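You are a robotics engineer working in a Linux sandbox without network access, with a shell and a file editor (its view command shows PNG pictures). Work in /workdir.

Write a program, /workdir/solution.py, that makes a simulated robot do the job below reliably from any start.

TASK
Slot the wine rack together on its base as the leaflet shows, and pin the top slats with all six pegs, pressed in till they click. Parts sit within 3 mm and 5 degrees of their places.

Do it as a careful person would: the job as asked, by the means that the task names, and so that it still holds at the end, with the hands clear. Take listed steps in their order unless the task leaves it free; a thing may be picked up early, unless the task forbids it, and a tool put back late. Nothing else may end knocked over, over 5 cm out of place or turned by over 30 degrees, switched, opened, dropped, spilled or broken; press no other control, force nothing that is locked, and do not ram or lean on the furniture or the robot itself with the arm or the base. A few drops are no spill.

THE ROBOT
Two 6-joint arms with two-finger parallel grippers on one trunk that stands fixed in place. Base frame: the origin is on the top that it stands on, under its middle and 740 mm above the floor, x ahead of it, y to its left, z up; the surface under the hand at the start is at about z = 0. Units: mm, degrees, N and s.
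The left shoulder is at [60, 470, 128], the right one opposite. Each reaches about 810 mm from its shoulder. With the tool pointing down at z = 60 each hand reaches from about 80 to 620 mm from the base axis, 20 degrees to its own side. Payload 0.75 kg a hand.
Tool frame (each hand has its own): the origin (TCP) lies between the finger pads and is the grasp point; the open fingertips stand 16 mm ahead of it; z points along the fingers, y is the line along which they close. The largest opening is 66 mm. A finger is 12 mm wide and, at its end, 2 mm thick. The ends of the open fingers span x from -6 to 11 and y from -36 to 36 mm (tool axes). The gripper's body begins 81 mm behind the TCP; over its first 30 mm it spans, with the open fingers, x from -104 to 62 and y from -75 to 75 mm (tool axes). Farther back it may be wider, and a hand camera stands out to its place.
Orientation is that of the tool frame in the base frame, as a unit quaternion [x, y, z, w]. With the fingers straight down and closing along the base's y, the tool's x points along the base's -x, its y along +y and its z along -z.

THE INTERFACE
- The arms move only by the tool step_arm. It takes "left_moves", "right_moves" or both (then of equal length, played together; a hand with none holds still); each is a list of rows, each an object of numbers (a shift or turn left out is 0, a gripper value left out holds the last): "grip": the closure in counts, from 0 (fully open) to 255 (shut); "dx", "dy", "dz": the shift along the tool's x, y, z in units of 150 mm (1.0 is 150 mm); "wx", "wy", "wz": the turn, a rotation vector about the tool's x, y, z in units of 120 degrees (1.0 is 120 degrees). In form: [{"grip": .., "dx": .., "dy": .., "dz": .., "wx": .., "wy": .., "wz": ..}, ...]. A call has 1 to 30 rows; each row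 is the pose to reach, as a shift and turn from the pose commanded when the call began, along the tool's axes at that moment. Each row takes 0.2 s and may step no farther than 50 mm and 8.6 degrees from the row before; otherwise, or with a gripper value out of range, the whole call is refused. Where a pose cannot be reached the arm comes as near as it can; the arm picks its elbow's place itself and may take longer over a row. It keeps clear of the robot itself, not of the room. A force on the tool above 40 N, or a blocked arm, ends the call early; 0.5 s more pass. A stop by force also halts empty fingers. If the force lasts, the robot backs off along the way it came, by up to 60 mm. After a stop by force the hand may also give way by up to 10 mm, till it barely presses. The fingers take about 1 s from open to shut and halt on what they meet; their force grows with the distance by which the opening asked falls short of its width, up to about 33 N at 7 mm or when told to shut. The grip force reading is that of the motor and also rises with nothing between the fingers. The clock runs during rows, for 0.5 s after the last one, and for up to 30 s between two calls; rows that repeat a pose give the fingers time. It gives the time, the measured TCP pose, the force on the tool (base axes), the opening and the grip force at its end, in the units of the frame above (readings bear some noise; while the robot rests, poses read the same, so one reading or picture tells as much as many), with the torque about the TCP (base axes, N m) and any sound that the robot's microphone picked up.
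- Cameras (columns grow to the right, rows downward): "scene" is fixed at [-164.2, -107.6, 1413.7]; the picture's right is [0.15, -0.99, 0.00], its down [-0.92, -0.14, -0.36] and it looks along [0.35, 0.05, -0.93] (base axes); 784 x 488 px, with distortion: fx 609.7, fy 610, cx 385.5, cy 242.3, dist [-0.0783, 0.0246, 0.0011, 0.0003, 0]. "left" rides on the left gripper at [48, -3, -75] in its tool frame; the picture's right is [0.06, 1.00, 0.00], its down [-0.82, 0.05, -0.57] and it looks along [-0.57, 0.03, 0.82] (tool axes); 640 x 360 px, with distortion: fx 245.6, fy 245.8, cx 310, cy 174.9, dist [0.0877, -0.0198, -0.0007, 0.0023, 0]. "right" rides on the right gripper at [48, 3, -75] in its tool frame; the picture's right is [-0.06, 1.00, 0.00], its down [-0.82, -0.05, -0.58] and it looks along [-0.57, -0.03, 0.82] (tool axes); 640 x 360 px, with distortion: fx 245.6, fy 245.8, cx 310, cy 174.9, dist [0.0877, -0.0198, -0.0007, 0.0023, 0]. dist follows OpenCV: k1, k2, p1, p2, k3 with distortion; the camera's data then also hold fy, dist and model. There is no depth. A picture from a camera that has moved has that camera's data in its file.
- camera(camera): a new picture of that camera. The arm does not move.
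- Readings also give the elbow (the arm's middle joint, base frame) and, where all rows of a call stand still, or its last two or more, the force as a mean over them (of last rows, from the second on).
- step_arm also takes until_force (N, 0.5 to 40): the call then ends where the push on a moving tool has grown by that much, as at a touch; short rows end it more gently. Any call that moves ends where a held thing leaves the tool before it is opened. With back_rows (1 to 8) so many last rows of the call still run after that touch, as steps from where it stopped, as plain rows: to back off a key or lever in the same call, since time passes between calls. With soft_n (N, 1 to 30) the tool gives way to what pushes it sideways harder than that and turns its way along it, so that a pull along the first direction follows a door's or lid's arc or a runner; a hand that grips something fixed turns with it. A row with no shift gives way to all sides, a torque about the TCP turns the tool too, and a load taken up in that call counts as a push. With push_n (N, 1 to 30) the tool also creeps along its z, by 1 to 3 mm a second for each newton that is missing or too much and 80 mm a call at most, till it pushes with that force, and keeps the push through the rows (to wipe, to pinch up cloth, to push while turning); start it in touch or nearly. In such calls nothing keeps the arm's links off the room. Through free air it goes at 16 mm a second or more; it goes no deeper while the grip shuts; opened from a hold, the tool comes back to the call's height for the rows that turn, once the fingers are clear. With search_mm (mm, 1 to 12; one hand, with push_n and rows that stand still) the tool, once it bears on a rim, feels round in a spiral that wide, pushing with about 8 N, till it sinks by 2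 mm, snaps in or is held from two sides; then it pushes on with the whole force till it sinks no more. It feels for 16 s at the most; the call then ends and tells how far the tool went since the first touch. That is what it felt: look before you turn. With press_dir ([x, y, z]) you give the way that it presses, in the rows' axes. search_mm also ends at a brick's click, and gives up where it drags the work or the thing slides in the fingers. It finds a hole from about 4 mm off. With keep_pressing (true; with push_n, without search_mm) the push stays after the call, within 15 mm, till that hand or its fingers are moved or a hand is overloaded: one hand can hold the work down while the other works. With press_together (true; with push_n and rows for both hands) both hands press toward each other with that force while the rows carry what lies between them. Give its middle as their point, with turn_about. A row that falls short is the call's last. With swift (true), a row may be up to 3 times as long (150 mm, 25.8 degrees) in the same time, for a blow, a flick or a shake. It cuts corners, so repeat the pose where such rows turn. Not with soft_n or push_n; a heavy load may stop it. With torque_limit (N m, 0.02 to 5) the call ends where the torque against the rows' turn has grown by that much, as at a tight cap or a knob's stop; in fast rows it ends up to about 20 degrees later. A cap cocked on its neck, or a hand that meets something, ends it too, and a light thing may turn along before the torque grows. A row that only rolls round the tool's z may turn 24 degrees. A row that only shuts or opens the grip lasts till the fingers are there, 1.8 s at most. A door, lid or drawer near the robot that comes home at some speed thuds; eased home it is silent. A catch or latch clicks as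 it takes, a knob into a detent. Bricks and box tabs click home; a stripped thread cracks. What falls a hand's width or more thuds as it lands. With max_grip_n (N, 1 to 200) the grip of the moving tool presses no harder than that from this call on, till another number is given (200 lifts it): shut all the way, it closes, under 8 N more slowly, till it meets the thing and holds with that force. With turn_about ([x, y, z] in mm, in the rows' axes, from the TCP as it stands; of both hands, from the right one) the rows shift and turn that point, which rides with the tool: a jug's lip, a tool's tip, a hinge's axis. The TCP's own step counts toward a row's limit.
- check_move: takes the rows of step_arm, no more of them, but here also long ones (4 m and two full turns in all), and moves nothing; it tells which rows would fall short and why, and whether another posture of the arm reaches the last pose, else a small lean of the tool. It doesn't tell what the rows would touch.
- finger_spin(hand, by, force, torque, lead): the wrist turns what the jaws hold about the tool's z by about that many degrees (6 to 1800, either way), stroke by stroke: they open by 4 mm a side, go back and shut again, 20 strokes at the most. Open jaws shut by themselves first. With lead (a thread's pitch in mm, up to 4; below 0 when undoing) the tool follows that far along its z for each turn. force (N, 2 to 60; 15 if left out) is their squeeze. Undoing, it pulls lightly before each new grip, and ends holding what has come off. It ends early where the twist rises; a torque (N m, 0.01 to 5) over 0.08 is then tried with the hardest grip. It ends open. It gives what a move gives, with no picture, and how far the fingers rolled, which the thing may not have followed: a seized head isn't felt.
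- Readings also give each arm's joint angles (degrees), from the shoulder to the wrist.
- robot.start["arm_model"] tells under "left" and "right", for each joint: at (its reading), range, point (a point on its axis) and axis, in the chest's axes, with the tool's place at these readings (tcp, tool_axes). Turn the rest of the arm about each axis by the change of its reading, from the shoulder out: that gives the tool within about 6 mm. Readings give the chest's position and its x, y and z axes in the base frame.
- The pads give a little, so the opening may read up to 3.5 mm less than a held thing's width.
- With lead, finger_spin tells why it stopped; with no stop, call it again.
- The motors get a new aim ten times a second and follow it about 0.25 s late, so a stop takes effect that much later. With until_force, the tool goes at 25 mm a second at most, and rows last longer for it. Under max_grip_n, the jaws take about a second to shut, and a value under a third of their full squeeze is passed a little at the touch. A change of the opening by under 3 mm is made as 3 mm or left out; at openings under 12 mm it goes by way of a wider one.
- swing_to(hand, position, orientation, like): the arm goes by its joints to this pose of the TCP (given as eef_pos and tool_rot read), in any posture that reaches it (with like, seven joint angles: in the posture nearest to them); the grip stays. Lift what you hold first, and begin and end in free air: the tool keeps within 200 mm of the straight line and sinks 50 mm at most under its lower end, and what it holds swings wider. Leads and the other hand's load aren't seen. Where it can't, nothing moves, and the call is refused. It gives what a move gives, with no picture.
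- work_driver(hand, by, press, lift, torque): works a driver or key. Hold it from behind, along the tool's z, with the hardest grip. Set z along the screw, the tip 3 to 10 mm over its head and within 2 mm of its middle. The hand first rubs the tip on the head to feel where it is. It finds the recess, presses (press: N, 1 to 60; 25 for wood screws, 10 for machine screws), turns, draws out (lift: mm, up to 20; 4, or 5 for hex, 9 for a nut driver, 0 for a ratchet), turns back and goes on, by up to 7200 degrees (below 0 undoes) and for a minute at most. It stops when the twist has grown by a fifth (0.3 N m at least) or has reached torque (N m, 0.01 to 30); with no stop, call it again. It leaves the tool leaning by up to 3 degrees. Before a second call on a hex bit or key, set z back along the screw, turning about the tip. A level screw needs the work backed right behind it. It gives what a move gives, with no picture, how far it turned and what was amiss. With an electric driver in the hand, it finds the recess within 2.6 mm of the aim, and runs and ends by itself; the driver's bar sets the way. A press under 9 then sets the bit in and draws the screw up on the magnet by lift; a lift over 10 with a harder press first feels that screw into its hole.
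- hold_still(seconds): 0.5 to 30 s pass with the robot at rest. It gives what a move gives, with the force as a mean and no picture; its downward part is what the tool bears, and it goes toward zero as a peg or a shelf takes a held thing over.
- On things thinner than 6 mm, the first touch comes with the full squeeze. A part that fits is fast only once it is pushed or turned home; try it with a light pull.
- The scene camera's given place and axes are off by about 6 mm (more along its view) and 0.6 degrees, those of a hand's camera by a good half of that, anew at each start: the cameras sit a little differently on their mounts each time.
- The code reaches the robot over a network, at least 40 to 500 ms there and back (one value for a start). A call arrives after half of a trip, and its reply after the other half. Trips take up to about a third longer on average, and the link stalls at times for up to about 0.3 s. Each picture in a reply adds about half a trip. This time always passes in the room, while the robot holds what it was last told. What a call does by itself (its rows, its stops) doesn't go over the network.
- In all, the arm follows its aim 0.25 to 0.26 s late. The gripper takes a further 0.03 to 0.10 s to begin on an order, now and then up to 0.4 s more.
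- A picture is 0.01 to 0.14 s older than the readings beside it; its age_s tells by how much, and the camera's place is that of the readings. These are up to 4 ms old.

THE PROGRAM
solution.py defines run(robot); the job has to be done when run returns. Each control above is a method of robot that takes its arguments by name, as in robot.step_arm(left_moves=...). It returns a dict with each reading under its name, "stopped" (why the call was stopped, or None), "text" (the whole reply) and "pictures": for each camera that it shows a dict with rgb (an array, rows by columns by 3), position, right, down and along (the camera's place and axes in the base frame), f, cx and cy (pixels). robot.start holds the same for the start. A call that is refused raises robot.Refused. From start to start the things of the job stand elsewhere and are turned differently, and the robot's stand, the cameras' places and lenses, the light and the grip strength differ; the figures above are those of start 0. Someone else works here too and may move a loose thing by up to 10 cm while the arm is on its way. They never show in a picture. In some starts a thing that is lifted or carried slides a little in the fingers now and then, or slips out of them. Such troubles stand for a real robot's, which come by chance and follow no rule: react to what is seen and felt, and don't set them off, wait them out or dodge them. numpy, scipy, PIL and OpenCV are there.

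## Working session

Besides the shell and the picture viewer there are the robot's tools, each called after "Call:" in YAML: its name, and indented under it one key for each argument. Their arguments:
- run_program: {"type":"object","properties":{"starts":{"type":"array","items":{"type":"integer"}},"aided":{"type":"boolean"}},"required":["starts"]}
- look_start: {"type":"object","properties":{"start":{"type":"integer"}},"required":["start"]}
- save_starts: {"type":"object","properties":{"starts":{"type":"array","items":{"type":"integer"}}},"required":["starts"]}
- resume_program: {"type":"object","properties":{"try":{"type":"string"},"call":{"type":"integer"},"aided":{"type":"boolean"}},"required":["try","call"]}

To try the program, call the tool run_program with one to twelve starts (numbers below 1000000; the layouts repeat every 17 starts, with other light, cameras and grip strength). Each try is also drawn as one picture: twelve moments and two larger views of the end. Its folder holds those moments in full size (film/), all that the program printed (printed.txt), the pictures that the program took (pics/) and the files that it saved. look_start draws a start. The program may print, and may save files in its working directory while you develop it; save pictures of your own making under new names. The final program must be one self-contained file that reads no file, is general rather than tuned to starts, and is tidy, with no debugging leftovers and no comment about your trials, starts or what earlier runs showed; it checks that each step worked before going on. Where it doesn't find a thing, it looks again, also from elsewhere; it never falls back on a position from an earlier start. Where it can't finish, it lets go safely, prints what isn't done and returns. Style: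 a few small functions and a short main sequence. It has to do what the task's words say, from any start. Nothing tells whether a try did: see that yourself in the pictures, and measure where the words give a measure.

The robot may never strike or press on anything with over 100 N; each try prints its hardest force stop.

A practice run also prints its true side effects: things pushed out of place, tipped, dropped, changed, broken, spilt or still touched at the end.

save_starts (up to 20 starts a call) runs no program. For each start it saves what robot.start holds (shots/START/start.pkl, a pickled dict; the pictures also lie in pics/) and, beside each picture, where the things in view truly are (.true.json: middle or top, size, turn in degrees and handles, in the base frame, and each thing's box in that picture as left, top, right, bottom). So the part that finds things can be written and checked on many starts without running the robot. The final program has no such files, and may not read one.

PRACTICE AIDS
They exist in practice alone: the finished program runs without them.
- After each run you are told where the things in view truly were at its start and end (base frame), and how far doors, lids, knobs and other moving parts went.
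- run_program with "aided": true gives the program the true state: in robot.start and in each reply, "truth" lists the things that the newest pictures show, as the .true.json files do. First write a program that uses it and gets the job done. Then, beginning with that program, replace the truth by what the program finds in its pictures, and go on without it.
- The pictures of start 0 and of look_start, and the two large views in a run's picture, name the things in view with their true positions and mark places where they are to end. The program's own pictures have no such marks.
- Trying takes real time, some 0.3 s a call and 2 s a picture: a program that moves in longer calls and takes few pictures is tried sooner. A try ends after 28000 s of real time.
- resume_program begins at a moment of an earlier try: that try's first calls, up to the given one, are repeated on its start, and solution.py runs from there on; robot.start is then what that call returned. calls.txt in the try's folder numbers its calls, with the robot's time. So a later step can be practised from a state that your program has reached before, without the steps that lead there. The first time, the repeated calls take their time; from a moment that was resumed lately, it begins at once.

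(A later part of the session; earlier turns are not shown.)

```bash
cd /workdir; cat src/i_job.py
```

```text
# ---------------------------------------------------------------- the steps of the job

# Places to look from, for the left arm: x, y, z, heading, lean and spin. The right arm mirrors them.
SURVEY = [(300, 260, 310, -40, 5, 0), (300, 210, 310, -50, 5, 0), (360, 290, 300, -90, 20, 0),
          (440, 230, 290, -10, 25, 0), (340, 340, 310, 0, 3, 0), (190, 250, 310, 0, -3, 0), (230, 220, 290, -140, 10, 0),
          (310, 420, 310, -90, 0, 0), (330, 450, 300, 70, 5, 0), (400, 300, 280, -25, 15, 172)]


def survey_posture(arm, place):
    return unchain(inverse(arm.shoulder) @ pointing(*np.multiply(place, [1, arm.side, 1, arm.side, 1, arm.side])))


def tour(rig, places):
    """Takes pictures from all these places."""
    overview = rig.scene.overview
    sights = rig.pictures(overview, *rig.arms)
    for arm in rig.arms:
        rig.swing(arm, survey_posture(arm, places[0]))
    for k, place in enumerate(places[1:]):
        rig.glide({arm: survey_posture(arm, place) for arm in rig.arms})
        sights += rig.pictures(*rig.arms, *[overview] * (k in (4, 7)))
    rig.glide({arm: arm.parked() for arm in rig.arms})
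    return sights


def survey(rig):
    """Looks over the table from many sides, learns the arms' true geometry and finds the parts."""
    scene = rig.scene
    for attempt in range(3):
        sights = tour(rig, SURVEY + attempt * np.array([8, 12, 0, 6, 0, 0]))
        scene.learn_colours(sights)
        if scene.calibrate_arms(sights):
            scene.find(sights)
            scene.recalibrate_overview(sights)
            if scene.base.T is not None:
                return
        scene.forget_parts()
    raise Trouble('the base was not found')


def find_missing(rig):
    """Looks for the missing parts from ever more sides, first about where they were lost.
    A large part that turns up is looked at once more."""
    scene, sights, fresh = rig.scene, [], []
    unknown = [(box_hull((0, -700, 0), (800, 700, 80)), np.eye(4))]
    elsewhere = [(350, 250), (350, -250), (520, -50), (170, 0), (250, 480), (300, -480)]
    for k in range(14):
        aims = fresh or [part.last_seen for part in scene.missing() if part.last_seen and k < 5]
        if not aims and not elsewhere:
            break
        place = aims[k % len(aims)].middle()[:2] if aims else elsewhere.pop(0)
        for arm in rig.arms:
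            rig.park(arm)
        overview = rig.pictures(scene.overview)
        for arm in rig.arms:
            rig.watch(arm, np.r_[RANDOM.normal(place, 25), 20], 280, keep_out=unknown)
        sights = sights[-8:] + rig.pictures(*rig.arms)
        scene.follow(sights[-2:])
        missing = scene.missing()
        scene.find(overview + sights)
        fresh = [part for part in missing if part.T is not None and part.kind is not PEG]
        if not fresh and not scene.missing():
            return
    scene.phantoms = []


def gripping(arm):
    """Tells whether the fingers are as far apart as their load makes them."""
    return arm.width > 3 if arm.load.kind is PEG else -5 < arm.width - arm.thickness < 2


def check_hold(arm):
    if not gripping(arm):
        raise Trouble('the %s is not in the hand' % arm.load.kind.name)


def look_before_taking(rig, arm, part):
    scene = rig.scene
    before = {other: other.middle() for other in scene.known() if other is part or other.kind is not PEG}
    scene.slide([part], 1.0)
    rig.look(arm, scene.overview)
    if part.T is None and part.kind is PEG:
        scene.phantoms.append((PEG, part.last_seen.middle()))
    if any(other.T is None or norm(other.middle() - place) > 8 for other, place in before.items()):
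        raise Trouble('something has been moved')


def fetch(rig, plan):
    """Takes the part and lifts it."""
    arm, part = plan.arm, plan.part
    rig.park(rig.scene.other(arm))
    rig.open_to(arm, plan.opening)
    rig.travel(arm, arm.solve(backed_off(part.T @ plan.tool)))
    look_before_taking(rig, arm, part)
    tool = over_table(part.T @ plan.tool)
    rig.settle(arm, backed_off(tool), 2.0)
    rig.straight(arm, shift(0, 0, 0.5) @ tool, free=False)
    rig.settle(arm, tool, 1.2, free=False)
    rig.open_to(arm, 0)
    arm.load, arm.grip, arm.thickness, part.slot = part, inverse(arm.pose()) @ part.T, plan.thickness, None
    arm.grip[1, 3] -= apply(arm.grip, plan.tool[:3, 3])[1]
    check_hold(arm)
    rig.straight(arm, lifted(arm.pose()))
    check_hold(arm)


def look_at_load(rig, arm, *owners, doubt=1.0):
    """Measures how the part sits in the fingers."""
    check_hold(arm)
    turning = 4.0 if arm.load.kind is PEG else 1.0
    spread = np.r_[1.5, 0.6, 1.5, turning * np.array([0.5, 1.5, 0.5])]
    rig.scene.belief.loosen([arm.load], doubt * spread, arm.pose())
    rig.look(arm, *owners, doubtful=[arm.load] * (doubt > 0.5))


def let_go(rig, arm):
    """Takes the strain out of the arm, so that it does not spring aside, then opens and backs off."""
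    rig.straight(arm, arm.pose(), free=False)
    arm.load = None
    rig.open_to(arm, min(arm.width + 9, OPEN))
    rig.straight(arm, backed_off(arm.pose()))


def bring(rig, arm, tool):
    """Carries the load to above this tool pose, and has the other arm watch it there."""
    part = arm.load
    height, distance = (30, 150) if part.kind is PEG else (HOVER, 240)
    rig.travel(arm, arm.solve(shift(0, 0, height) @ tool))
    check_hold(arm)
    rig.watch(rig.scene.other(arm), part.middle() - [0, 0, 0.7 * height], distance, part,
              arm.solids(arm.solve(tool)) + arm.solids(arm.solve(backed_off(tool))))


def put_down(rig, arm, spot):
    """Sets the held part on the table."""
    part, tool = arm.load, over_table(spot @ inverse(arm.grip))
    if part.kind is PEG:
        rig.travel(arm, arm.solve(lifted(tool)))
    else:
        bring(rig, arm, tool)
        look_at_load(rig, arm, rig.scene.other(arm))
    check_hold(arm)
    tool = over_table(shift(0, 0, -0.7 * (part.kind is not PEG)) @ spot @ inverse(arm.grip))
    rig.settle(arm, shift(0, 0, 7) @ tool, 1.5)
    rig.straight(arm, tool, 0.06, free=False)
    rig.scene.set_down(part, spot, 4.0 if part.kind is PEG else 2.0)
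    let_go(rig, arm)
    rig.look(arm, doubtful=[part])


def feed(rig, arm, slot):
    """Pushes the held peg on into the board. Where it misses the hole, it draws its slat along and tries there."""
    scene, peg = rig.scene, arm.load
    tool = shift(0, 0, 10 - misfit(scene, peg, slot)[2]) @ arm.pose()
    for along in (0, 2, -2, 3.5, -3.5):
        there = shift(*along * scene.base.T[:3, 0]) @ tool
        if along:
            rig.straight(arm, shift(0, 0, 2) @ arm.pose(), free=False)
            rig.straight(arm, shift(0, 0, 6) @ there, free=False)
        rig.bear_down(arm, there, 12)
        scene.jiggle(3)
        look_at_load(rig, arm, scene.other(arm))
        if misfit(scene, peg, slot)[2] < PEG_PROUD:
            return
    raise Trouble('the peg does not find the hole in the board')


def seat(rig, plan):
    """Lowers the held part into its slot while both cameras watch, and lets go once it is in."""
    scene, arm, part = rig.scene, plan.arm, plan.part
    other, in_slot = scene.other(arm), inverse(scene.base.T @ plan.slot) @ plan.goal
    entry = 18.0 if part.kind is PEG else 12.0

    def tool(height):
        return shift(0, 0, height) @ fitted_slot(scene, part.kind, plan.slot) @ in_slot @ inverse(arm.grip)

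    def is_in(doubt=1.0):
        scene.jiggle(3 * doubt)
        look_at_load(rig, arm, other, doubt=doubt)
        return sits_in(scene, part, plan.slot)

    def lower():
        if Room(scene.solids()).gaps(hand(np.array([tool(0), tool(entry)]), arm.width)).min() < -1:
            raise NoWay('the hand has no room at the rack')
        rig.settle(arm, tool(entry + 4), 1.5)
        if is_in(0.3):
            return True
        rig.settle(arm, tool(entry))
        rig.straight(arm, tool(-1.5), 0.06, free=False)
        if is_in():
            return True
        rig.wiggle(arm, tool(max(misfit(scene, part, plan.slot)[2] - PEG_PROUD * (part.kind is PEG) - 6, -1.5)))
        rig.straight(arm, tool(-1.5), 0.06, free=False)
        return is_in()

    bring(rig, arm, tool(0))
    for _ in range(3):
        if is_in() or lower():
            break
        rig.straight(arm, shift(0, 0, 20) @ arm.pose())
    else:
        raise Trouble('the %s does not go in' % part.kind.name)
    if part.kind is PEG:
        feed(rig, arm, plan.slot)
    part.slot = plan.slot
    let_go(rig, arm)
    scene.belief.loosen([part], np.array([1, 1, 1.5, 1, 1, 0.5]), part.T)
    rig.look(arm, other)
    if not sits_in(scene, part, plan.slot):
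        part.slot = None
        raise Trouble('the %s has not stayed in its place' % part.kind.name)
    part.home = part.kind is not PEG


def carry_out(rig, plan):
    try:
        fetch(rig, plan)
        if plan.slot is None:
            put_down(rig, plan.arm, plan.goal)
        else:
            seat(rig, plan)
    except Trouble:
        plan.part.failed_holds.append((plan.arm, plan.tool))
        raise


def press(rig, peg):
    """Pushes a peg that stands in its hole down with the shut fingertips till it clicks."""
    scene = rig.scene
    arm, way = plan_touch(scene, apply(scene.base.T @ peg.slot, PEG_TOP + [[0, 0, 26], [0, 0, 12], [0, 0, 0]]), peg)
    other, clicks = scene.other(arm), rig.clicks

    def tool(height):
        return shift(*apply(fitted_slot(scene, PEG, peg.slot), PEG_TOP + [0, 0, height])) @ way

    def height():
        return np.clip((arm.pose() - tool(0))[2, 3], 0, proud + 3.5)

    rig.make_room(arm, arm.solve(np.array([tool(0), tool(40), backed_off(tool(20))])))
    rig.open_to(arm, 0)
    rig.travel(arm, arm.solve(tool(40)))
    rig.watch(other, peg.middle(), 170, peg, arm.solids(arm.solve(tool(0))))
    rig.look(other)
    if peg.T is None:
        raise Trouble('the peg is gone')
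    proud = misfit(scene, peg, peg.slot)[2]
    rig.settle(arm, tool(proud + 5), 1.0)
    for force in (12, 22, 25, 28, 31):
        rig.bear_down(arm, tool(np.clip(height() - 3.5, 0, 10)), force)
        if rig.clicks > clicks:
            rig.bear_down(arm, tool(0), 22)
            break
    left = min(height(), proud)
    rig.straight(arm, tool(40))
    clicked = rig.clicks > clicks
    peg.T = fitted_slot(scene, PEG, peg.slot) @ shift(0, 0, 0 if clicked else left)
    scene.belief.forget(peg, np.diag([0.1, 0.1, 1, 0.1, 0.1, 0] if clicked else [1, 1, 16, 16, 16, 0]))
    peg.home = clicked
    rig.look(other, doubtful=[peg] * (not clicked))
    peg.home = clicked or peg.T is not None and misfit(scene, peg, peg.slot)[2] < 1.5
    if not peg.home:
        raise Trouble('the peg has not clicked')


def push_free(rig, part):
    """Pushes a part that no hand can get round to where there is more room."""
    scene = rig.scene
    arm, start, end, goal = plan_push(scene, part)
    rig.park(scene.other(arm))
    rig.open_to(arm, 0)
    rig.travel(arm, arm.solve(backed_off(start)))
    look_before_taking(rig, arm, part)
    rig.settle(arm, start, 2.0, free=False)
    rig.straight(arm, end, 0.1, free=False)
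    scene.set_down(part, goal, 8.0)
    rig.straight(arm, shift(*4 * unit(start[:3, 3] - end[:3, 3])) @ backed_off(end))
    rig.look(arm, scene.overview, doubtful=[part])


def withdraw(rig, arm):
    """Takes the hand out from among the parts, and up from whatever may stand unseen on the table."""
    with contextlib.suppress(NoWay):
        if Room(TABLE + rig.scene.solids()).gaps(bodies(arm, arm.q[None], arm.width, arm.load))[0] < 8:
            rig.straight(arm, (lifted if arm.load else backed_off)(arm.pose()))
    with contextlib.suppress(NoWay):
        if arm.pose()[2, 3] < 120:
            rig.travel(arm, arm.solve(shift(0, 0, 130 - arm.pose()[2, 3]) @ arm.pose()))
    rig.swing(arm, arm.command)


def recover(rig):
    """Gets both hands empty, parks them and looks at what has changed."""
    for arm in sorted(rig.arms, key=lambda arm: arm.load is not None):
        if arm.load and not gripping(arm):
            arm.load.lose()
            let_go(rig, arm)
        withdraw(rig, arm)
        if arm.load:
            put_down(rig, arm, plan_aside(rig.scene, arm))
        rig.park(arm)
    for arm in rig.arms:
        rig.park(arm)
        rig.open_to(arm, OPEN)
    rig.look(rig.scene.overview, *rig.arms)


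def open_slots(scene):
    """The first kind of part that still has empty slots, and those slots."""
    for kind, slots in STAGES:
        free = [slot for slot in slots if not any(part.slot is slot for part in scene.known(scene.loose()))]
        if free:
            return kind, free
    return None, []


def clear_the_way(rig, seen):
    """Moves one of the parts that the growing rack would hide; tells whether there was one."""
    for part in rig.scene.loose():
        if part not in seen:
            seen.add(part)
            plan = part.slot is None and plan_clearing(rig.scene, part)
            if plan:
                carry_out(rig, plan)
                return True
    return False


def fill(rig, kind, slots):
    """Does one thing towards filling one of the slots."""
    parts = [part for part in rig.scene.loose() if part.kind is kind]
    standing = [part for part in parts if kind is PEG and part.slot is not None]
    if standing:
        return press(rig, standing[0])
    if not parts:
        find_missing(rig)
        raise Trouble('no %s was to be seen' % kind.name)
    plan = plan_carry(rig.scene, parts, slots)
    if plan:
        return carry_out(rig, plan)
    on_table = [part for part in parts if overlap(part, [rig.scene.base]) < -1 and part.middle()[2] < 45]
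    if not on_table:
        raise NoWay('no hand can get at the %s' % kind.name)
    push_free(rig, RANDOM.choice(on_table))


def build(rig):
    """Goes through the leaflet's steps; after any trouble it tidies up and looks again."""
    scene, sought, cleared, troubles, shaken = rig.scene, set(), {}, 0, False
    for _ in range(150):
        try:
            if shaken:
                recover(rig)
            if not sought.issuperset(scene.missing()):
                find_missing(rig)
            if any(part.slot is not None and part.kind is not PEG for part in scene.loose()):
                inspect(rig)
            shaken, sought = False, set(scene.missing())
            claim_slots(scene)
            kind, slots = open_slots(scene)
            if not slots:
                return
            if kind is PEG or not clear_the_way(rig, cleared.setdefault(slots[0][2, 3], set())):
                fill(rig, kind, slots)
            if len(open_slots(scene)[1]) != len(slots):
                troubles = 0
        except Trouble as trouble:
            print('Trying again, as', trouble)
            troubles, shaken, cleared = troubles + 1, True, {}
            if troubles > 8:
                return


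def inspect(rig):
    """Looks the rack over from two sides, and notes which parts are truly in their places."""
    scene = rig.scene
    for arm in rig.arms:
        rig.watch(arm, apply(scene.base.T, np.array([0, 0, 200.0])), 280)
    for part in scene.rack()[1:]:
        scene.belief.loosen([part], np.array([1, 1, 1.5, 0.3, 0.3, 0.3]), part.T)
    rig.look(*rig.arms)
    for part in scene.rack()[1:]:
        part.home = misfit(scene, part, part.slot).max() < 3 and (part.home or part.kind is not PEG)
    for part in scene.loose():
        part.slot = None


def leave(rig):
    """Sets down whatever is still held and takes the hands away."""
    for _ in range(3):
        with contextlib.suppress(Trouble):
            return recover(rig)


def run(robot):
    rig = Rig(robot)
    try:
        survey(rig)
        build(rig)
        inspect(rig)
    except Trouble as trouble:
        print('Giving up, as', trouble)
    if rig.scene.known():
        leave(rig)
    undone = [part.kind.name for part in rig.scene.parts if part.kind in HOLDS and not part.home]
    print('Not in place: ' + ', '.join(undone) if undone else 'The rack is built and pinned.')
```

```bash
cd /workdir; cat src/e_find.py
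```

```text
# ---------------------------------------------------------------- finding parts on the table

CELL, CORNER, CELLS = 3.0, np.array([-12.0, -696.0]), (268, 464)


def unexplained(sight, known):
    """The picture's class maps without what the robot and the known parts account for."""
    sight.refresh()
    classes = sight.classes.copy()
    for part in known:
        classes[sight.silhouette(apply(part.T, part.kind.points)), :BARE] = 0
    for hull, T in sight.robot_solids():
        classes[sight.silhouette(apply(T, hull.corners))] = 0
    return classes


def votes(sights, maps, colour, level):
    """From -1 to 1 for each cell at this height: is it filled with this colour, as seen from all sides?"""
    x, y = np.meshgrid(*((np.arange(n // 4) * 4 + 1.5) * CELL + c for n, c in zip(CELLS, CORNER)))
    total = np.zeros(CELLS[::-1] + (3,), np.float32)
    for sight, classes in zip(sights, maps):
        local = apply(inverse(sight.T), np.dstack([x, y, 0 * x + level])).astype(np.float32)
        sharpness = cv2.resize(np.minimum(sight.focal[0] / norm(local), 1) * (local[..., 2] > 0), CELLS)[..., None]
        total += sharpness * cv2.remap(classes, cv2.resize(sight.pixels(local), CELLS), None, cv2.INTER_LINEAR)
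    return (total[..., colour] - total[..., BARE]) / (total.sum(2) + 0.4)


def stencils(kind, rest):
    """For a few heights, weights that reward the part's section and punish the space round it."""
    reach = int(norm(apply(rest, kind.edges[:, :3])[:, :2]).max() / CELL) + 6
    x, y = np.meshgrid(*[np.arange(-reach, reach + 1) * CELL] * 2)
    top = apply(rest, kind.edges[:, :3])[:, 2].max()
    levels = (0.35 * top, 0.8 * top, top + 22)
    distances = [distance_to(kind.wood, apply(inverse(rest), np.dstack([x, y, 0 * x + z]))) for z in levels]
    near = cv2.dilate(np.uint8(np.minimum(*distances[:2]) < 0), np.ones((9, 9), np.uint8)) > 0
    out = []
    for level, distance in zip(levels, distances):
        inside, ring = distance < 0, near & (distance > 3)
        weights = inside / max(inside.sum(), 1) - 0.5 * ring / ring.sum()
        out.append((level, np.float32(weights * (0.4 if inside.any() else 0.2) * 1.4)))
    return out


def candidates(sights, known, kind, rest):
    """Likely poses of a part of this kind on the table, best first."""
    maps = [unexplained(sight, known) for sight in sights]
    layers = [(votes(sights, maps, kind.colour, level), weights) for level, weights in stencils(kind, rest)]
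    headings = {PEG: range(0, 360, 15), LEAFLET: range(-130, -49, 3)}.get(kind, range(0, 180, 3))
    best, best_heading = np.full(CELLS[::-1], -9, np.float32), np.zeros(CELLS[::-1])
    for heading in headings:
        score = 0
        for layer, weights in layers:
            M = cv2.getRotationMatrix2D((len(weights) // 2,) * 2, -heading, 1)
            score += cv2.filter2D(layer, -1, cv2.warpAffine(weights, M, weights.shape), borderType=cv2.BORDER_CONSTANT)
        best_heading[score > best] = heading
        best = np.maximum(best, score)
    j, i = np.nonzero((best == cv2.dilate(best, np.ones((7, 7), np.uint8))) & (best > 0.05))
    order = np.argsort(-best[j, i])[:40]
    i, j = i[order], j[order]
    return shift(CORNER[0] + CELL * i, CORNER[1] + CELL * j) @ turn('z', best_heading[j, i]) @ rest


def filling(sights, known, colour, points):
    """From -1 to 1 for each point: is it filled with this colour, going by the pictures in which nothing hides it?"""
    total, solids = np.zeros((len(points), 3)), [solid for part in known for solid in part.solids()]
    alike = [part for part in known if part.kind.colour == colour and part.kind is not LEAFLET]
    for sight in sights:
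        maps = unexplained(sight, [])
        maps[..., colour] = unexplained(sight, alike)[..., colour]
        i = np.flatnonzero(total[:, BARE] < 1.5)
        local = apply(inverse(sight.T), points[i])
        pixels = sight.pixels(local)
        shown = sight.shows(pixels) & (local[:, 2] > 20)
        i, seen = i[shown], maps[tuple(pixels[shown, ::-1].round().astype(int).T)]
        wood = seen[:, BARE] < 0.5
        seen[wood] *= ~hidden(sight.T[:3, 3], points[i[wood]], solids)[:, None]
        total[i] += seen
    share = (3 * total[:, colour] - 2 * total.sum(1)) / (total.sum(1) + 2)
    i = np.flatnonzero(total.sum(1) < 1)
    share[i] -= 0.5 * (Room(solids).gaps([(np.zeros((1, 3)), shift(*points[i].T), 0)], 0.0) < 0)
    return share.clip(-1)


def landings(sights, known, kind, place, count=8, cell=5.0):
    """Poses about this place, also tilted or on top of others, in which a part fills what is unexplained."""
    origin, shape = np.r_[place[:2] - 55 * cell, cell / 2], (110, 110, 56)
    points = origin + cell * np.stack(combinations(*map(range, shape)), 1)
    shares = filling(sights, known, kind.colour, points)
    volume = np.pad(shares.reshape(shape), 1, constant_values=-0.5)
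    body = RANDOM.uniform(kind.low, kind.high, (300, 3))
    body = body[distance_to(kind.wood, body) < -1][:150] - kind.middle

    def score(poses):
        cells = (body @ np.swapaxes(poses[:, :3, :3], 1, 2) + poses[:, None, :3, 3] - origin) / cell + 1.5
        return volume.take(np.ravel_multi_index(cells.astype(int).T, volume.shape, 'clip')).mean(0)

    odds = np.maximum(shares, 1e-6) ** 3
    x, y, z = RANDOM.choice(points, 20000, p=odds / odds.sum()).T
    heading, roll = RANDOM.uniform(0, 360, (2, len(x)))
    poses = shift(x, y, z) @ turn('z', heading) @ turn('y', RANDOM.normal(0, 30, len(x))) @ turn('x', roll)
    poses = poses[np.argsort(-score(poses))[:400]]
    for reach in np.linspace(1, 0.1, 120):
        moved = poses @ twist(reach * RANDOM.normal(0, [20, 5, 5, 20, 5, 5], (len(poses), 6)))
        poses = np.where((score(moved) > score(poses))[:, None, None], moved, poses)
    poses, best = poses[np.argsort(-score(poses))], []
    while len(poses) and len(best) < count:
        best.append(poses[0] @ shift(*-kind.middle))
        apart = inverse(poses[0]) @ poses
        poses = poses[(norm(apart[:, :3, 3]) > 20) | (np.abs(np.einsum('kii->ki', apart)).min(1) < 0.9)]
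    global DEBUG; DEBUG=score(np.array(best)@shift(*kind.middle))
    return best


def overlap(part, others):
    """How deep the part reaches into any of the others."""
    return max([-distance_to(b.kind.solids, apply(inverse(b.T) @ a.T, a.kind.inner_points)).min()
                for other in others for a, b in ((part, other), (other, part))], default=-99)


def remember(*things):
    return [(thing, dict(vars(thing))) for thing in things]


def restore(states):
    for thing, state in states:
        vars(thing).update(state)


class Scene:
    """The parts, the cameras, and what is believed about them."""

    def __init__(self, start):
        self.arms = [Arm('left', 1, start), Arm('right', -1, start)]
        self.overview = SceneCamera(start)
        self.parts = [Part(kind) for kind, count in (
            (BASE, 1), (HOLDER, 1), (DRILLED, 2), (NOTCHED, 2), (RAIL, 4), (SLAT, 3), (LEAFLET, 1), (PEG, 6))
            for _ in range(count)]
        self.base, self.table_colour = self.parts[0], {}
        self.belief, self.phantoms = Belief([*self.arms, self.overview, *self.parts]), []

    def known(self, but=()):
        return [part for part in self.parts if part.T is not None and part not in but]

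    def missing(self):
        return [part for part in self.parts if part.T is None]

    def loose(self):
        return [part for part in self.known(self.fast()) if part.kind in HOLDS and not part.home]

    def rack(self):
        return [self.base] + [part for part in self.known() if part.slot is not None]

    def fast(self):
        """The parts that cannot be taken off the rack: pressed pegs, slats with a peg, planks with others on top."""
        racked = self.rack()[1:]
        top = max((part.slot[2, 3] for part in racked), default=0)
        pinned = [part.slot[1, 3] for part in racked if part.kind is PEG]
        return [part for part in racked
                if {PEG: part.home, SLAT: part.slot[1, 3] in pinned}.get(part.kind, part.slot[2, 3] < top)]

    def solids(self, but=()):
        return [solid for part in self.known([*but, *(arm.load for arm in self.arms)]) for solid in part.solids()]

    def other(self, arm):
        return self.arms[arm is self.arms[0]]

    def room(self, arm, solids, other_at=None):
        """What this arm has to keep clear of; the other arm is taken to be parked unless its posture is given."""
        other = self.other(arm)
        if other_at is None:
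            return Room(TABLE + FIXTURES + solids + other.solids(other.parked()))
        return Room(TABLE + FIXTURES + solids + other.solids(other_at) + (other.load.solids() if other.load else []))

    def set_down(self, part, T, doubt):
        """Takes the part to be resting at about T."""
        part.T = part.kind.righted(T)
        self.belief.forget(part, 0)
        self.slide([part], doubt)

    def unsettle(self, part, doubt):
        """Allows for the part having shifted and tipped by about doubt."""
        self.belief.loosen([part], doubt * np.array([1.5, 1, 1, 2, 0.7, 0.7]), part.T @ shift(*part.kind.middle))

    def slide(self, parts, doubt):
        """Allows for the parts having slid over the table together by about doubt."""
        heading = 120 / norm(parts[0].kind.high - parts[0].kind.low)
        self.belief.loosen(parts, doubt * np.array([1, 1, 0.01, 0.005, 0.005, heading]), shift(*parts[0].middle()))

    def jiggle(self, doubt):
        """Allows for the play in the rack's joints: planks tip sideways, slats slide along."""
        for part in self.rack()[1:]:
            play = (0.3, 0.05, 0.03, 0.05, 0.01, 0.02) if part.kind is SLAT else (0.05, 0.05, 0.02, 0.12, 0.01, 0.02)
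            self.belief.loosen([part], doubt * np.array(play), part.T)

    def traces(self, sights, parts):
        return [trace for sight in sights if parts for trace in sight.trace(parts, self.known(parts))]

    def realign(self, parts, sights, reaches, covariance=None, samples=200, vague=20):
        """Moves doubtful parts together to where they fit these pictures best, and tells how well."""
        traces = sorted(self.traces(sights, parts), key=lambda trace: -trace.weight.sum())[:4 + 2 * len(parts)]
        frame = parts[0].T
        views = [inverse(trace.sight.T) @ frame for trace in traces]

        def score(steps, reach):
            moves = twist(steps)
            return sum(t.evidence(A @ moves @ inverse(A), reach) for t, A in zip(traces, views)) + np.zeros(len(steps))

        best = best_step(score, self.belief.covariance(parts[0]) if covariance is None else covariance, reaches, samples)
        for part in parts:
            part.T = frame @ twist(best) @ inverse(frame) @ part.T
        return score(best[None], 1.5)[0] / (agreement(traces)[1] + vague)

    def learn_colours(self, sights):
        for owner in (*self.arms, self.overview):
            colours = np.vstack([sight.table_colours() for sight in sights if sight.owner is owner])
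            redness = colours[:, 0] / colours[:, 1]
            self.table_colour[owner] = np.median(colours[redness < np.percentile(redness, 50)], 0)
        for sight in sights:
            sight.classify(self.table_colour[sight.owner])

    def calibrate(self, owner, sights):
        """Learns a camera's true geometry from its pictures of the known parts; tells how well they fit then."""
        for share, reaches in ((1.0, (14, 12, 10, 8, 6)), (0.1, (6, 5, 4, 3, 2, 2))):
            traces = self.traces(sights, self.known())
            step = best_step(lambda steps, reach: sum(t.evidence(twist(-steps @ t.sight.leverage.T), reach)
                                                      for t in traces) + np.zeros(len(steps)),
                             share * self.belief.covariance(owner), reaches, 400)
            self.belief.push(owner, step)
        self.belief.update(self.traces(sights, self.known()), (3, 2, 2), keep=False)
        traces = self.traces(sights, self.known())
        self.belief.update(traces, (1.5, 1, 1), keep=False)
        return agreement(traces)[0]

    def find_base(self, sights):
        """Places the base by the overview alone."""
        overviews, guesses = [sight for sight in sights if sight.owner is self.overview], [(0, None)]
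        for source in (overviews, sights):
            for T in candidates(source, [], BASE, BASE.rest)[:4]:
                self.set_down(self.base, T, 15.0)
                guesses.append((self.realign([self.base], overviews[-2:], (6, 4, 2.5, 1.5)), self.base.T))
        self.base.T = max(guesses, key=lambda guess: guess[0])[1]
        if self.base.T is not None:
            self.set_down(self.base, self.base.T, 15.0)
            self.belief.update(self.traces(overviews, [self.base]), (2, 1, 1))

    def calibrate_arms(self, sights):
        """Calibrates both arms on the base or, where that shows too poorly, on all that the other cameras find."""
        self.find_base(sights)
        weak = [arm for arm in self.arms if not self.calibrate_surely(arm, sights, 0.7)]
        if weak:
            self.forget_parts()
            self.find([sight for sight in sights if sight.owner not in weak])
            weak = [arm for arm in weak if not self.calibrate_surely(arm, sights, 0.55)]
            self.forget_parts()
        return not weak

    def forget_parts(self):
        for part in self.parts:
            part.T = None

    def calibrate_surely(self, arm, sights, least):
        sights = [sight for sight in sights if sight.owner is arm]
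        things = self.belief, self.overview, *self.known(), *self.arms, *sights
        before, tries = remember(*things), []
        while len(tries) < 5 and not any(fit > least + 0.05 for fit, _ in tries):
            tries.append((self.calibrate(arm, sights), remember(*things)))
            restore(before)
        fit, state = max(tries, key=lambda attempt: attempt[0])
        if fit > least:
            restore(state)
            self.belief.update(self.traces(sights, self.known()), (1,))
        return fit > least

    def place_missing(self, missing, sights, rejected):
        """Puts each missing part on the best free candidate."""
        for kind in dict.fromkeys(part.kind for part in missing):
            found = iter(candidates(sights, self.known(), kind, kind.rest))
            for part in [part for part in missing if part.kind is kind]:
                if not any(self.try_candidate(part, T, self.near_enough(part, sights), rejected) for T in found):
                    part.T = None

    def near_enough(self, part, sights):
        return [sight for sight in sights if part.kind is not PEG or sight.owner is not self.overview]

    def place_lost(self, part, sights):
        """Puts a part where it fits best: where it was last seen, or standing, lying or leaning somewhere else."""
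        kind, others, last = part.kind, self.known(), part.last_seen
        sights = [copy.copy(sight) for sight in self.near_enough(part, sights)]
        for sight in sights:
            sight.classes = unexplained(sight, [other for other in self.loose() if other.kind.high[0] == kind.high[0]])
        fits = [self.try_landing(part, last.T, 0.5, sights)]
        if kind is not PEG:
            rests = [kind.lying(turn('x', angle)) for angle in (0, 90, -90)[:3 - (kind in REVERSIBLE)]]
            fits += [self.try_landing(part, T, 0.5, sights)
                     for rest in rests for T in candidates(sights, others, kind, rest)[:3]]
            fits += [self.try_landing(part, T, 5.0, sights) for T in landings(sights, others, kind, last.middle())]
            best = sorted(fits, key=lambda fit: -fit[0])[:4]
            fits += [self.try_landing(part, T, doubt, sights) for _, T in best for doubt in (2.0, 6.0)]
        worth, T = max(fits, key=lambda fit: fit[0])
        self.set_down(part, T, 2.0)
        self.unsettle(part, 2.0)
        if worth < 0.2 or not self.rests_well(part):
            part.T = None

    def try_landing(self, part, T, doubt, sights):
        """The best pose near T and its worth, which grows with how much of the part shows."""
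        self.set_down(part, T, 4.0)
        self.unsettle(part, doubt)
        fit = self.realign([part], sights, (6, 4, 2.5, 1.5), samples=300, vague=20 if part.kind is PEG else 150)
        return fit * (1 if self.rests_well(part) else 0.6) * (1 - doubt / 100), part.T

    def rests_well(self, part):
        """Tells whether the part neither floats nor reaches into anything but loose parts, which may have moved."""
        lowest = apply(part.T, part.kind.points)[:, 2].min()
        return (max(overlap(part, self.known([part, *self.loose()])), -lowest) < 5
                and max(overlap(part, self.known([part])), -lowest) > -20)

    def try_candidate(self, part, T, sights, rejected):
        part.T, small, fits = T, part.kind is PEG, []
        if any(kind is part.kind and norm(part.middle() - at) < 10 for kind, at in rejected):
            return False
        if overlap(part, self.known([part])) > (2.5 if small or part.kind is SLAT else 3.5):
            return False
        about = shift(*part.middle())
        for T in [T] + [about @ turn('z', 180) @ inverse(about) @ T] * small:
            self.set_down(part, T, 6.0 if part.kind in (PEG, LEAFLET) else 2.5)
            fits.append((self.realign([part], sights, (4, 2.5, 1.5)), part.T))
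        fit, T = max(fits, key=lambda fit: fit[0])
        self.set_down(part, T, 3.0)
        return not small or fit > 0.4 and overlap(part, self.known([part])) < 2.5

    def sort_boards(self, boards, sights):
        """Tells the drilled boards from the notched ones by their top edges."""
        def fit(part, kind):
            guess = Part(kind)
            guess.T = part.T
            traces = [trace for sight in sights for trace in sight.trace([guess], self.known([part]))]
            for trace in traces:
                trace.equations(1)
            return agreement(traces)[0]

        kinds = sorted((part.kind for part in boards), key=lambda kind: kind is NOTCHED)
        for part, kind in zip(sorted(boards, key=lambda p: fit(p, NOTCHED) - fit(p, DRILLED)), kinds):
            part.kind = kind

    def recalibrate_overview(self, sights):
        self.belief.forget(self.overview, np.diag(self.overview.DOUBT ** 2) / 4)
        overviews = [sight for sight in sights if sight.owner is self.overview]
        self.calibrate(self.overview, overviews[-1:])
        self.belief.update(self.traces(overviews, self.known()), (1,))

    def find(self, sights):
        """Looks for all missing parts in these pictures: first the large ones, then the pegs."""
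        for small in (False, True):
            wanted, rejected = [part for part in self.missing() if (part.kind is PEG) == small], list(self.phantoms)
            for part in wanted:
                if part.last_seen:
                    self.place_lost(part, sights)
            self.sift(wanted, sights)
            for _ in range(4):
                missing = [part for part in wanted if part.T is None and (small or not part.last_seen)]
                self.place_missing(missing, sights, rejected)
                wrong = self.sift(missing, sights)
                rejected += wrong
                if not wrong:
                    break
        self.belief.update(self.traces(sights, self.known()), (1,))

    def sift(self, parts, sights):
        """Fits those of the parts that have just been placed, and takes back the ones that do not show there."""
        fresh, wrong = [part for part in parts if part.T is not None], []
        traces = self.fit_fresh(fresh, sights) if fresh else []
        for part in fresh:
            share, amount = likeness([t for t in traces if self.near_enough(part, [t.sight])], [part])
            if share < (0.53 if part.kind is PEG else 0.45) or amount < 15:
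                wrong.append((part.kind, part.middle()))
                part.T = None
            elif part.last_seen and norm(part.middle() - part.last_seen.middle()) < 3:
                part.plainness *= 0.6
        return wrong

    def fit_fresh(self, fresh, sights):
        self.belief.update(self.traces(sights, self.known()), (2, 1.5), keep=False)
        self.sort_boards([part for part in fresh if part.kind in (NOTCHED, DRILLED)], sights)
        for part in fresh:
            if part.kind is not PEG:
                self.realign([part], sights, (4, 2.5, 1.5), np.diag([15.0 ** 2, 0, 0, 0, 0, 0]), 64)
        traces = self.traces(sights, self.known())
        self.belief.update(traces, (1.5, 1, 1), keep=False)
        return traces

    def follow(self, sights, doubtful=()):
        """Follows all parts in new pictures; those that are no longer where they were count as missing."""
        for part in self.known(self.rack() + [arm.load for arm in self.arms]):
            self.slide([part], 0.15)
        self.slide(self.rack(), 0.3)
        self.jiggle(1.0)
        for arm in self.arms:
            self.belief.P[arm_joints := self.belief.slots[arm][:6], arm_joints] += 0.01 ** 2
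        for part in doubtful:
            self.realign([part], sights, (6, 4, 2.5, 1.5))
        traces = self.traces(sights, self.known())
        self.belief.update(traces, (2.5, 1.5, 1, 1))
        astray = [part for part in self.known() if self.is_astray(part, traces)]
        for part in astray:
            if part.slot is None or self.base not in astray:
                self.chase(part, sights)
        return traces

    def is_astray(self, part, traces):
        """Tells whether the part is not where it was thought to be. The base stands for all that is fast on it."""
        fast = self.fast()
        share, amount = likeness(traces, [part, *fast * (part is self.base)])
        if part.kind is PEG:
            return share < 0.22 * part.plainness and amount > 25 and not part.home
        return share < (0.15 if part in fast else 0.35) * part.plainness and amount > (100 if part in fast else 60)

    def chase(self, part, sights):
        """Seeks a part ever farther from where it was; if it is not there, it counts as missing."""
        group = self.rack() if part is self.base else [part]
        before = remember(self.belief, self.overview, *self.arms, *self.parts, *sights)
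        holder = next((arm for arm in self.arms if arm.load is part), None)
        for far in (1, 4, 8)[:2 + (part is self.base)]:
            if holder:
                self.belief.loosen(group, [4 * far, 1, 4 * far, 2, 6 * far + 12 * (part.kind is PEG), 2], holder.pose())
            elif part.slot is not None or part.fallen():
                self.unsettle(part, 2.5 * far)
            else:
                self.slide(group, 7.0 * (far if part is self.base else 1))
            self.realign(group, sights, (10, 7, 5, 3, 2, 1.5), samples=300 * far)
            traces = self.traces(sights, group)
            self.belief.update(traces, (2.5, 1.5, 1, 1))
            share, amount = likeness(traces)
            if share > 0.45 and amount > 15:
                part.home = part.home and (part in self.fast() or misfit(self, part, part.slot).max() < 3)
                return
            restore(before)
        if holder or part is self.base:
            part.plainness *= 0.8
            raise Trouble('the %s cannot be made out' % part.kind.name)
        part.lose()
```

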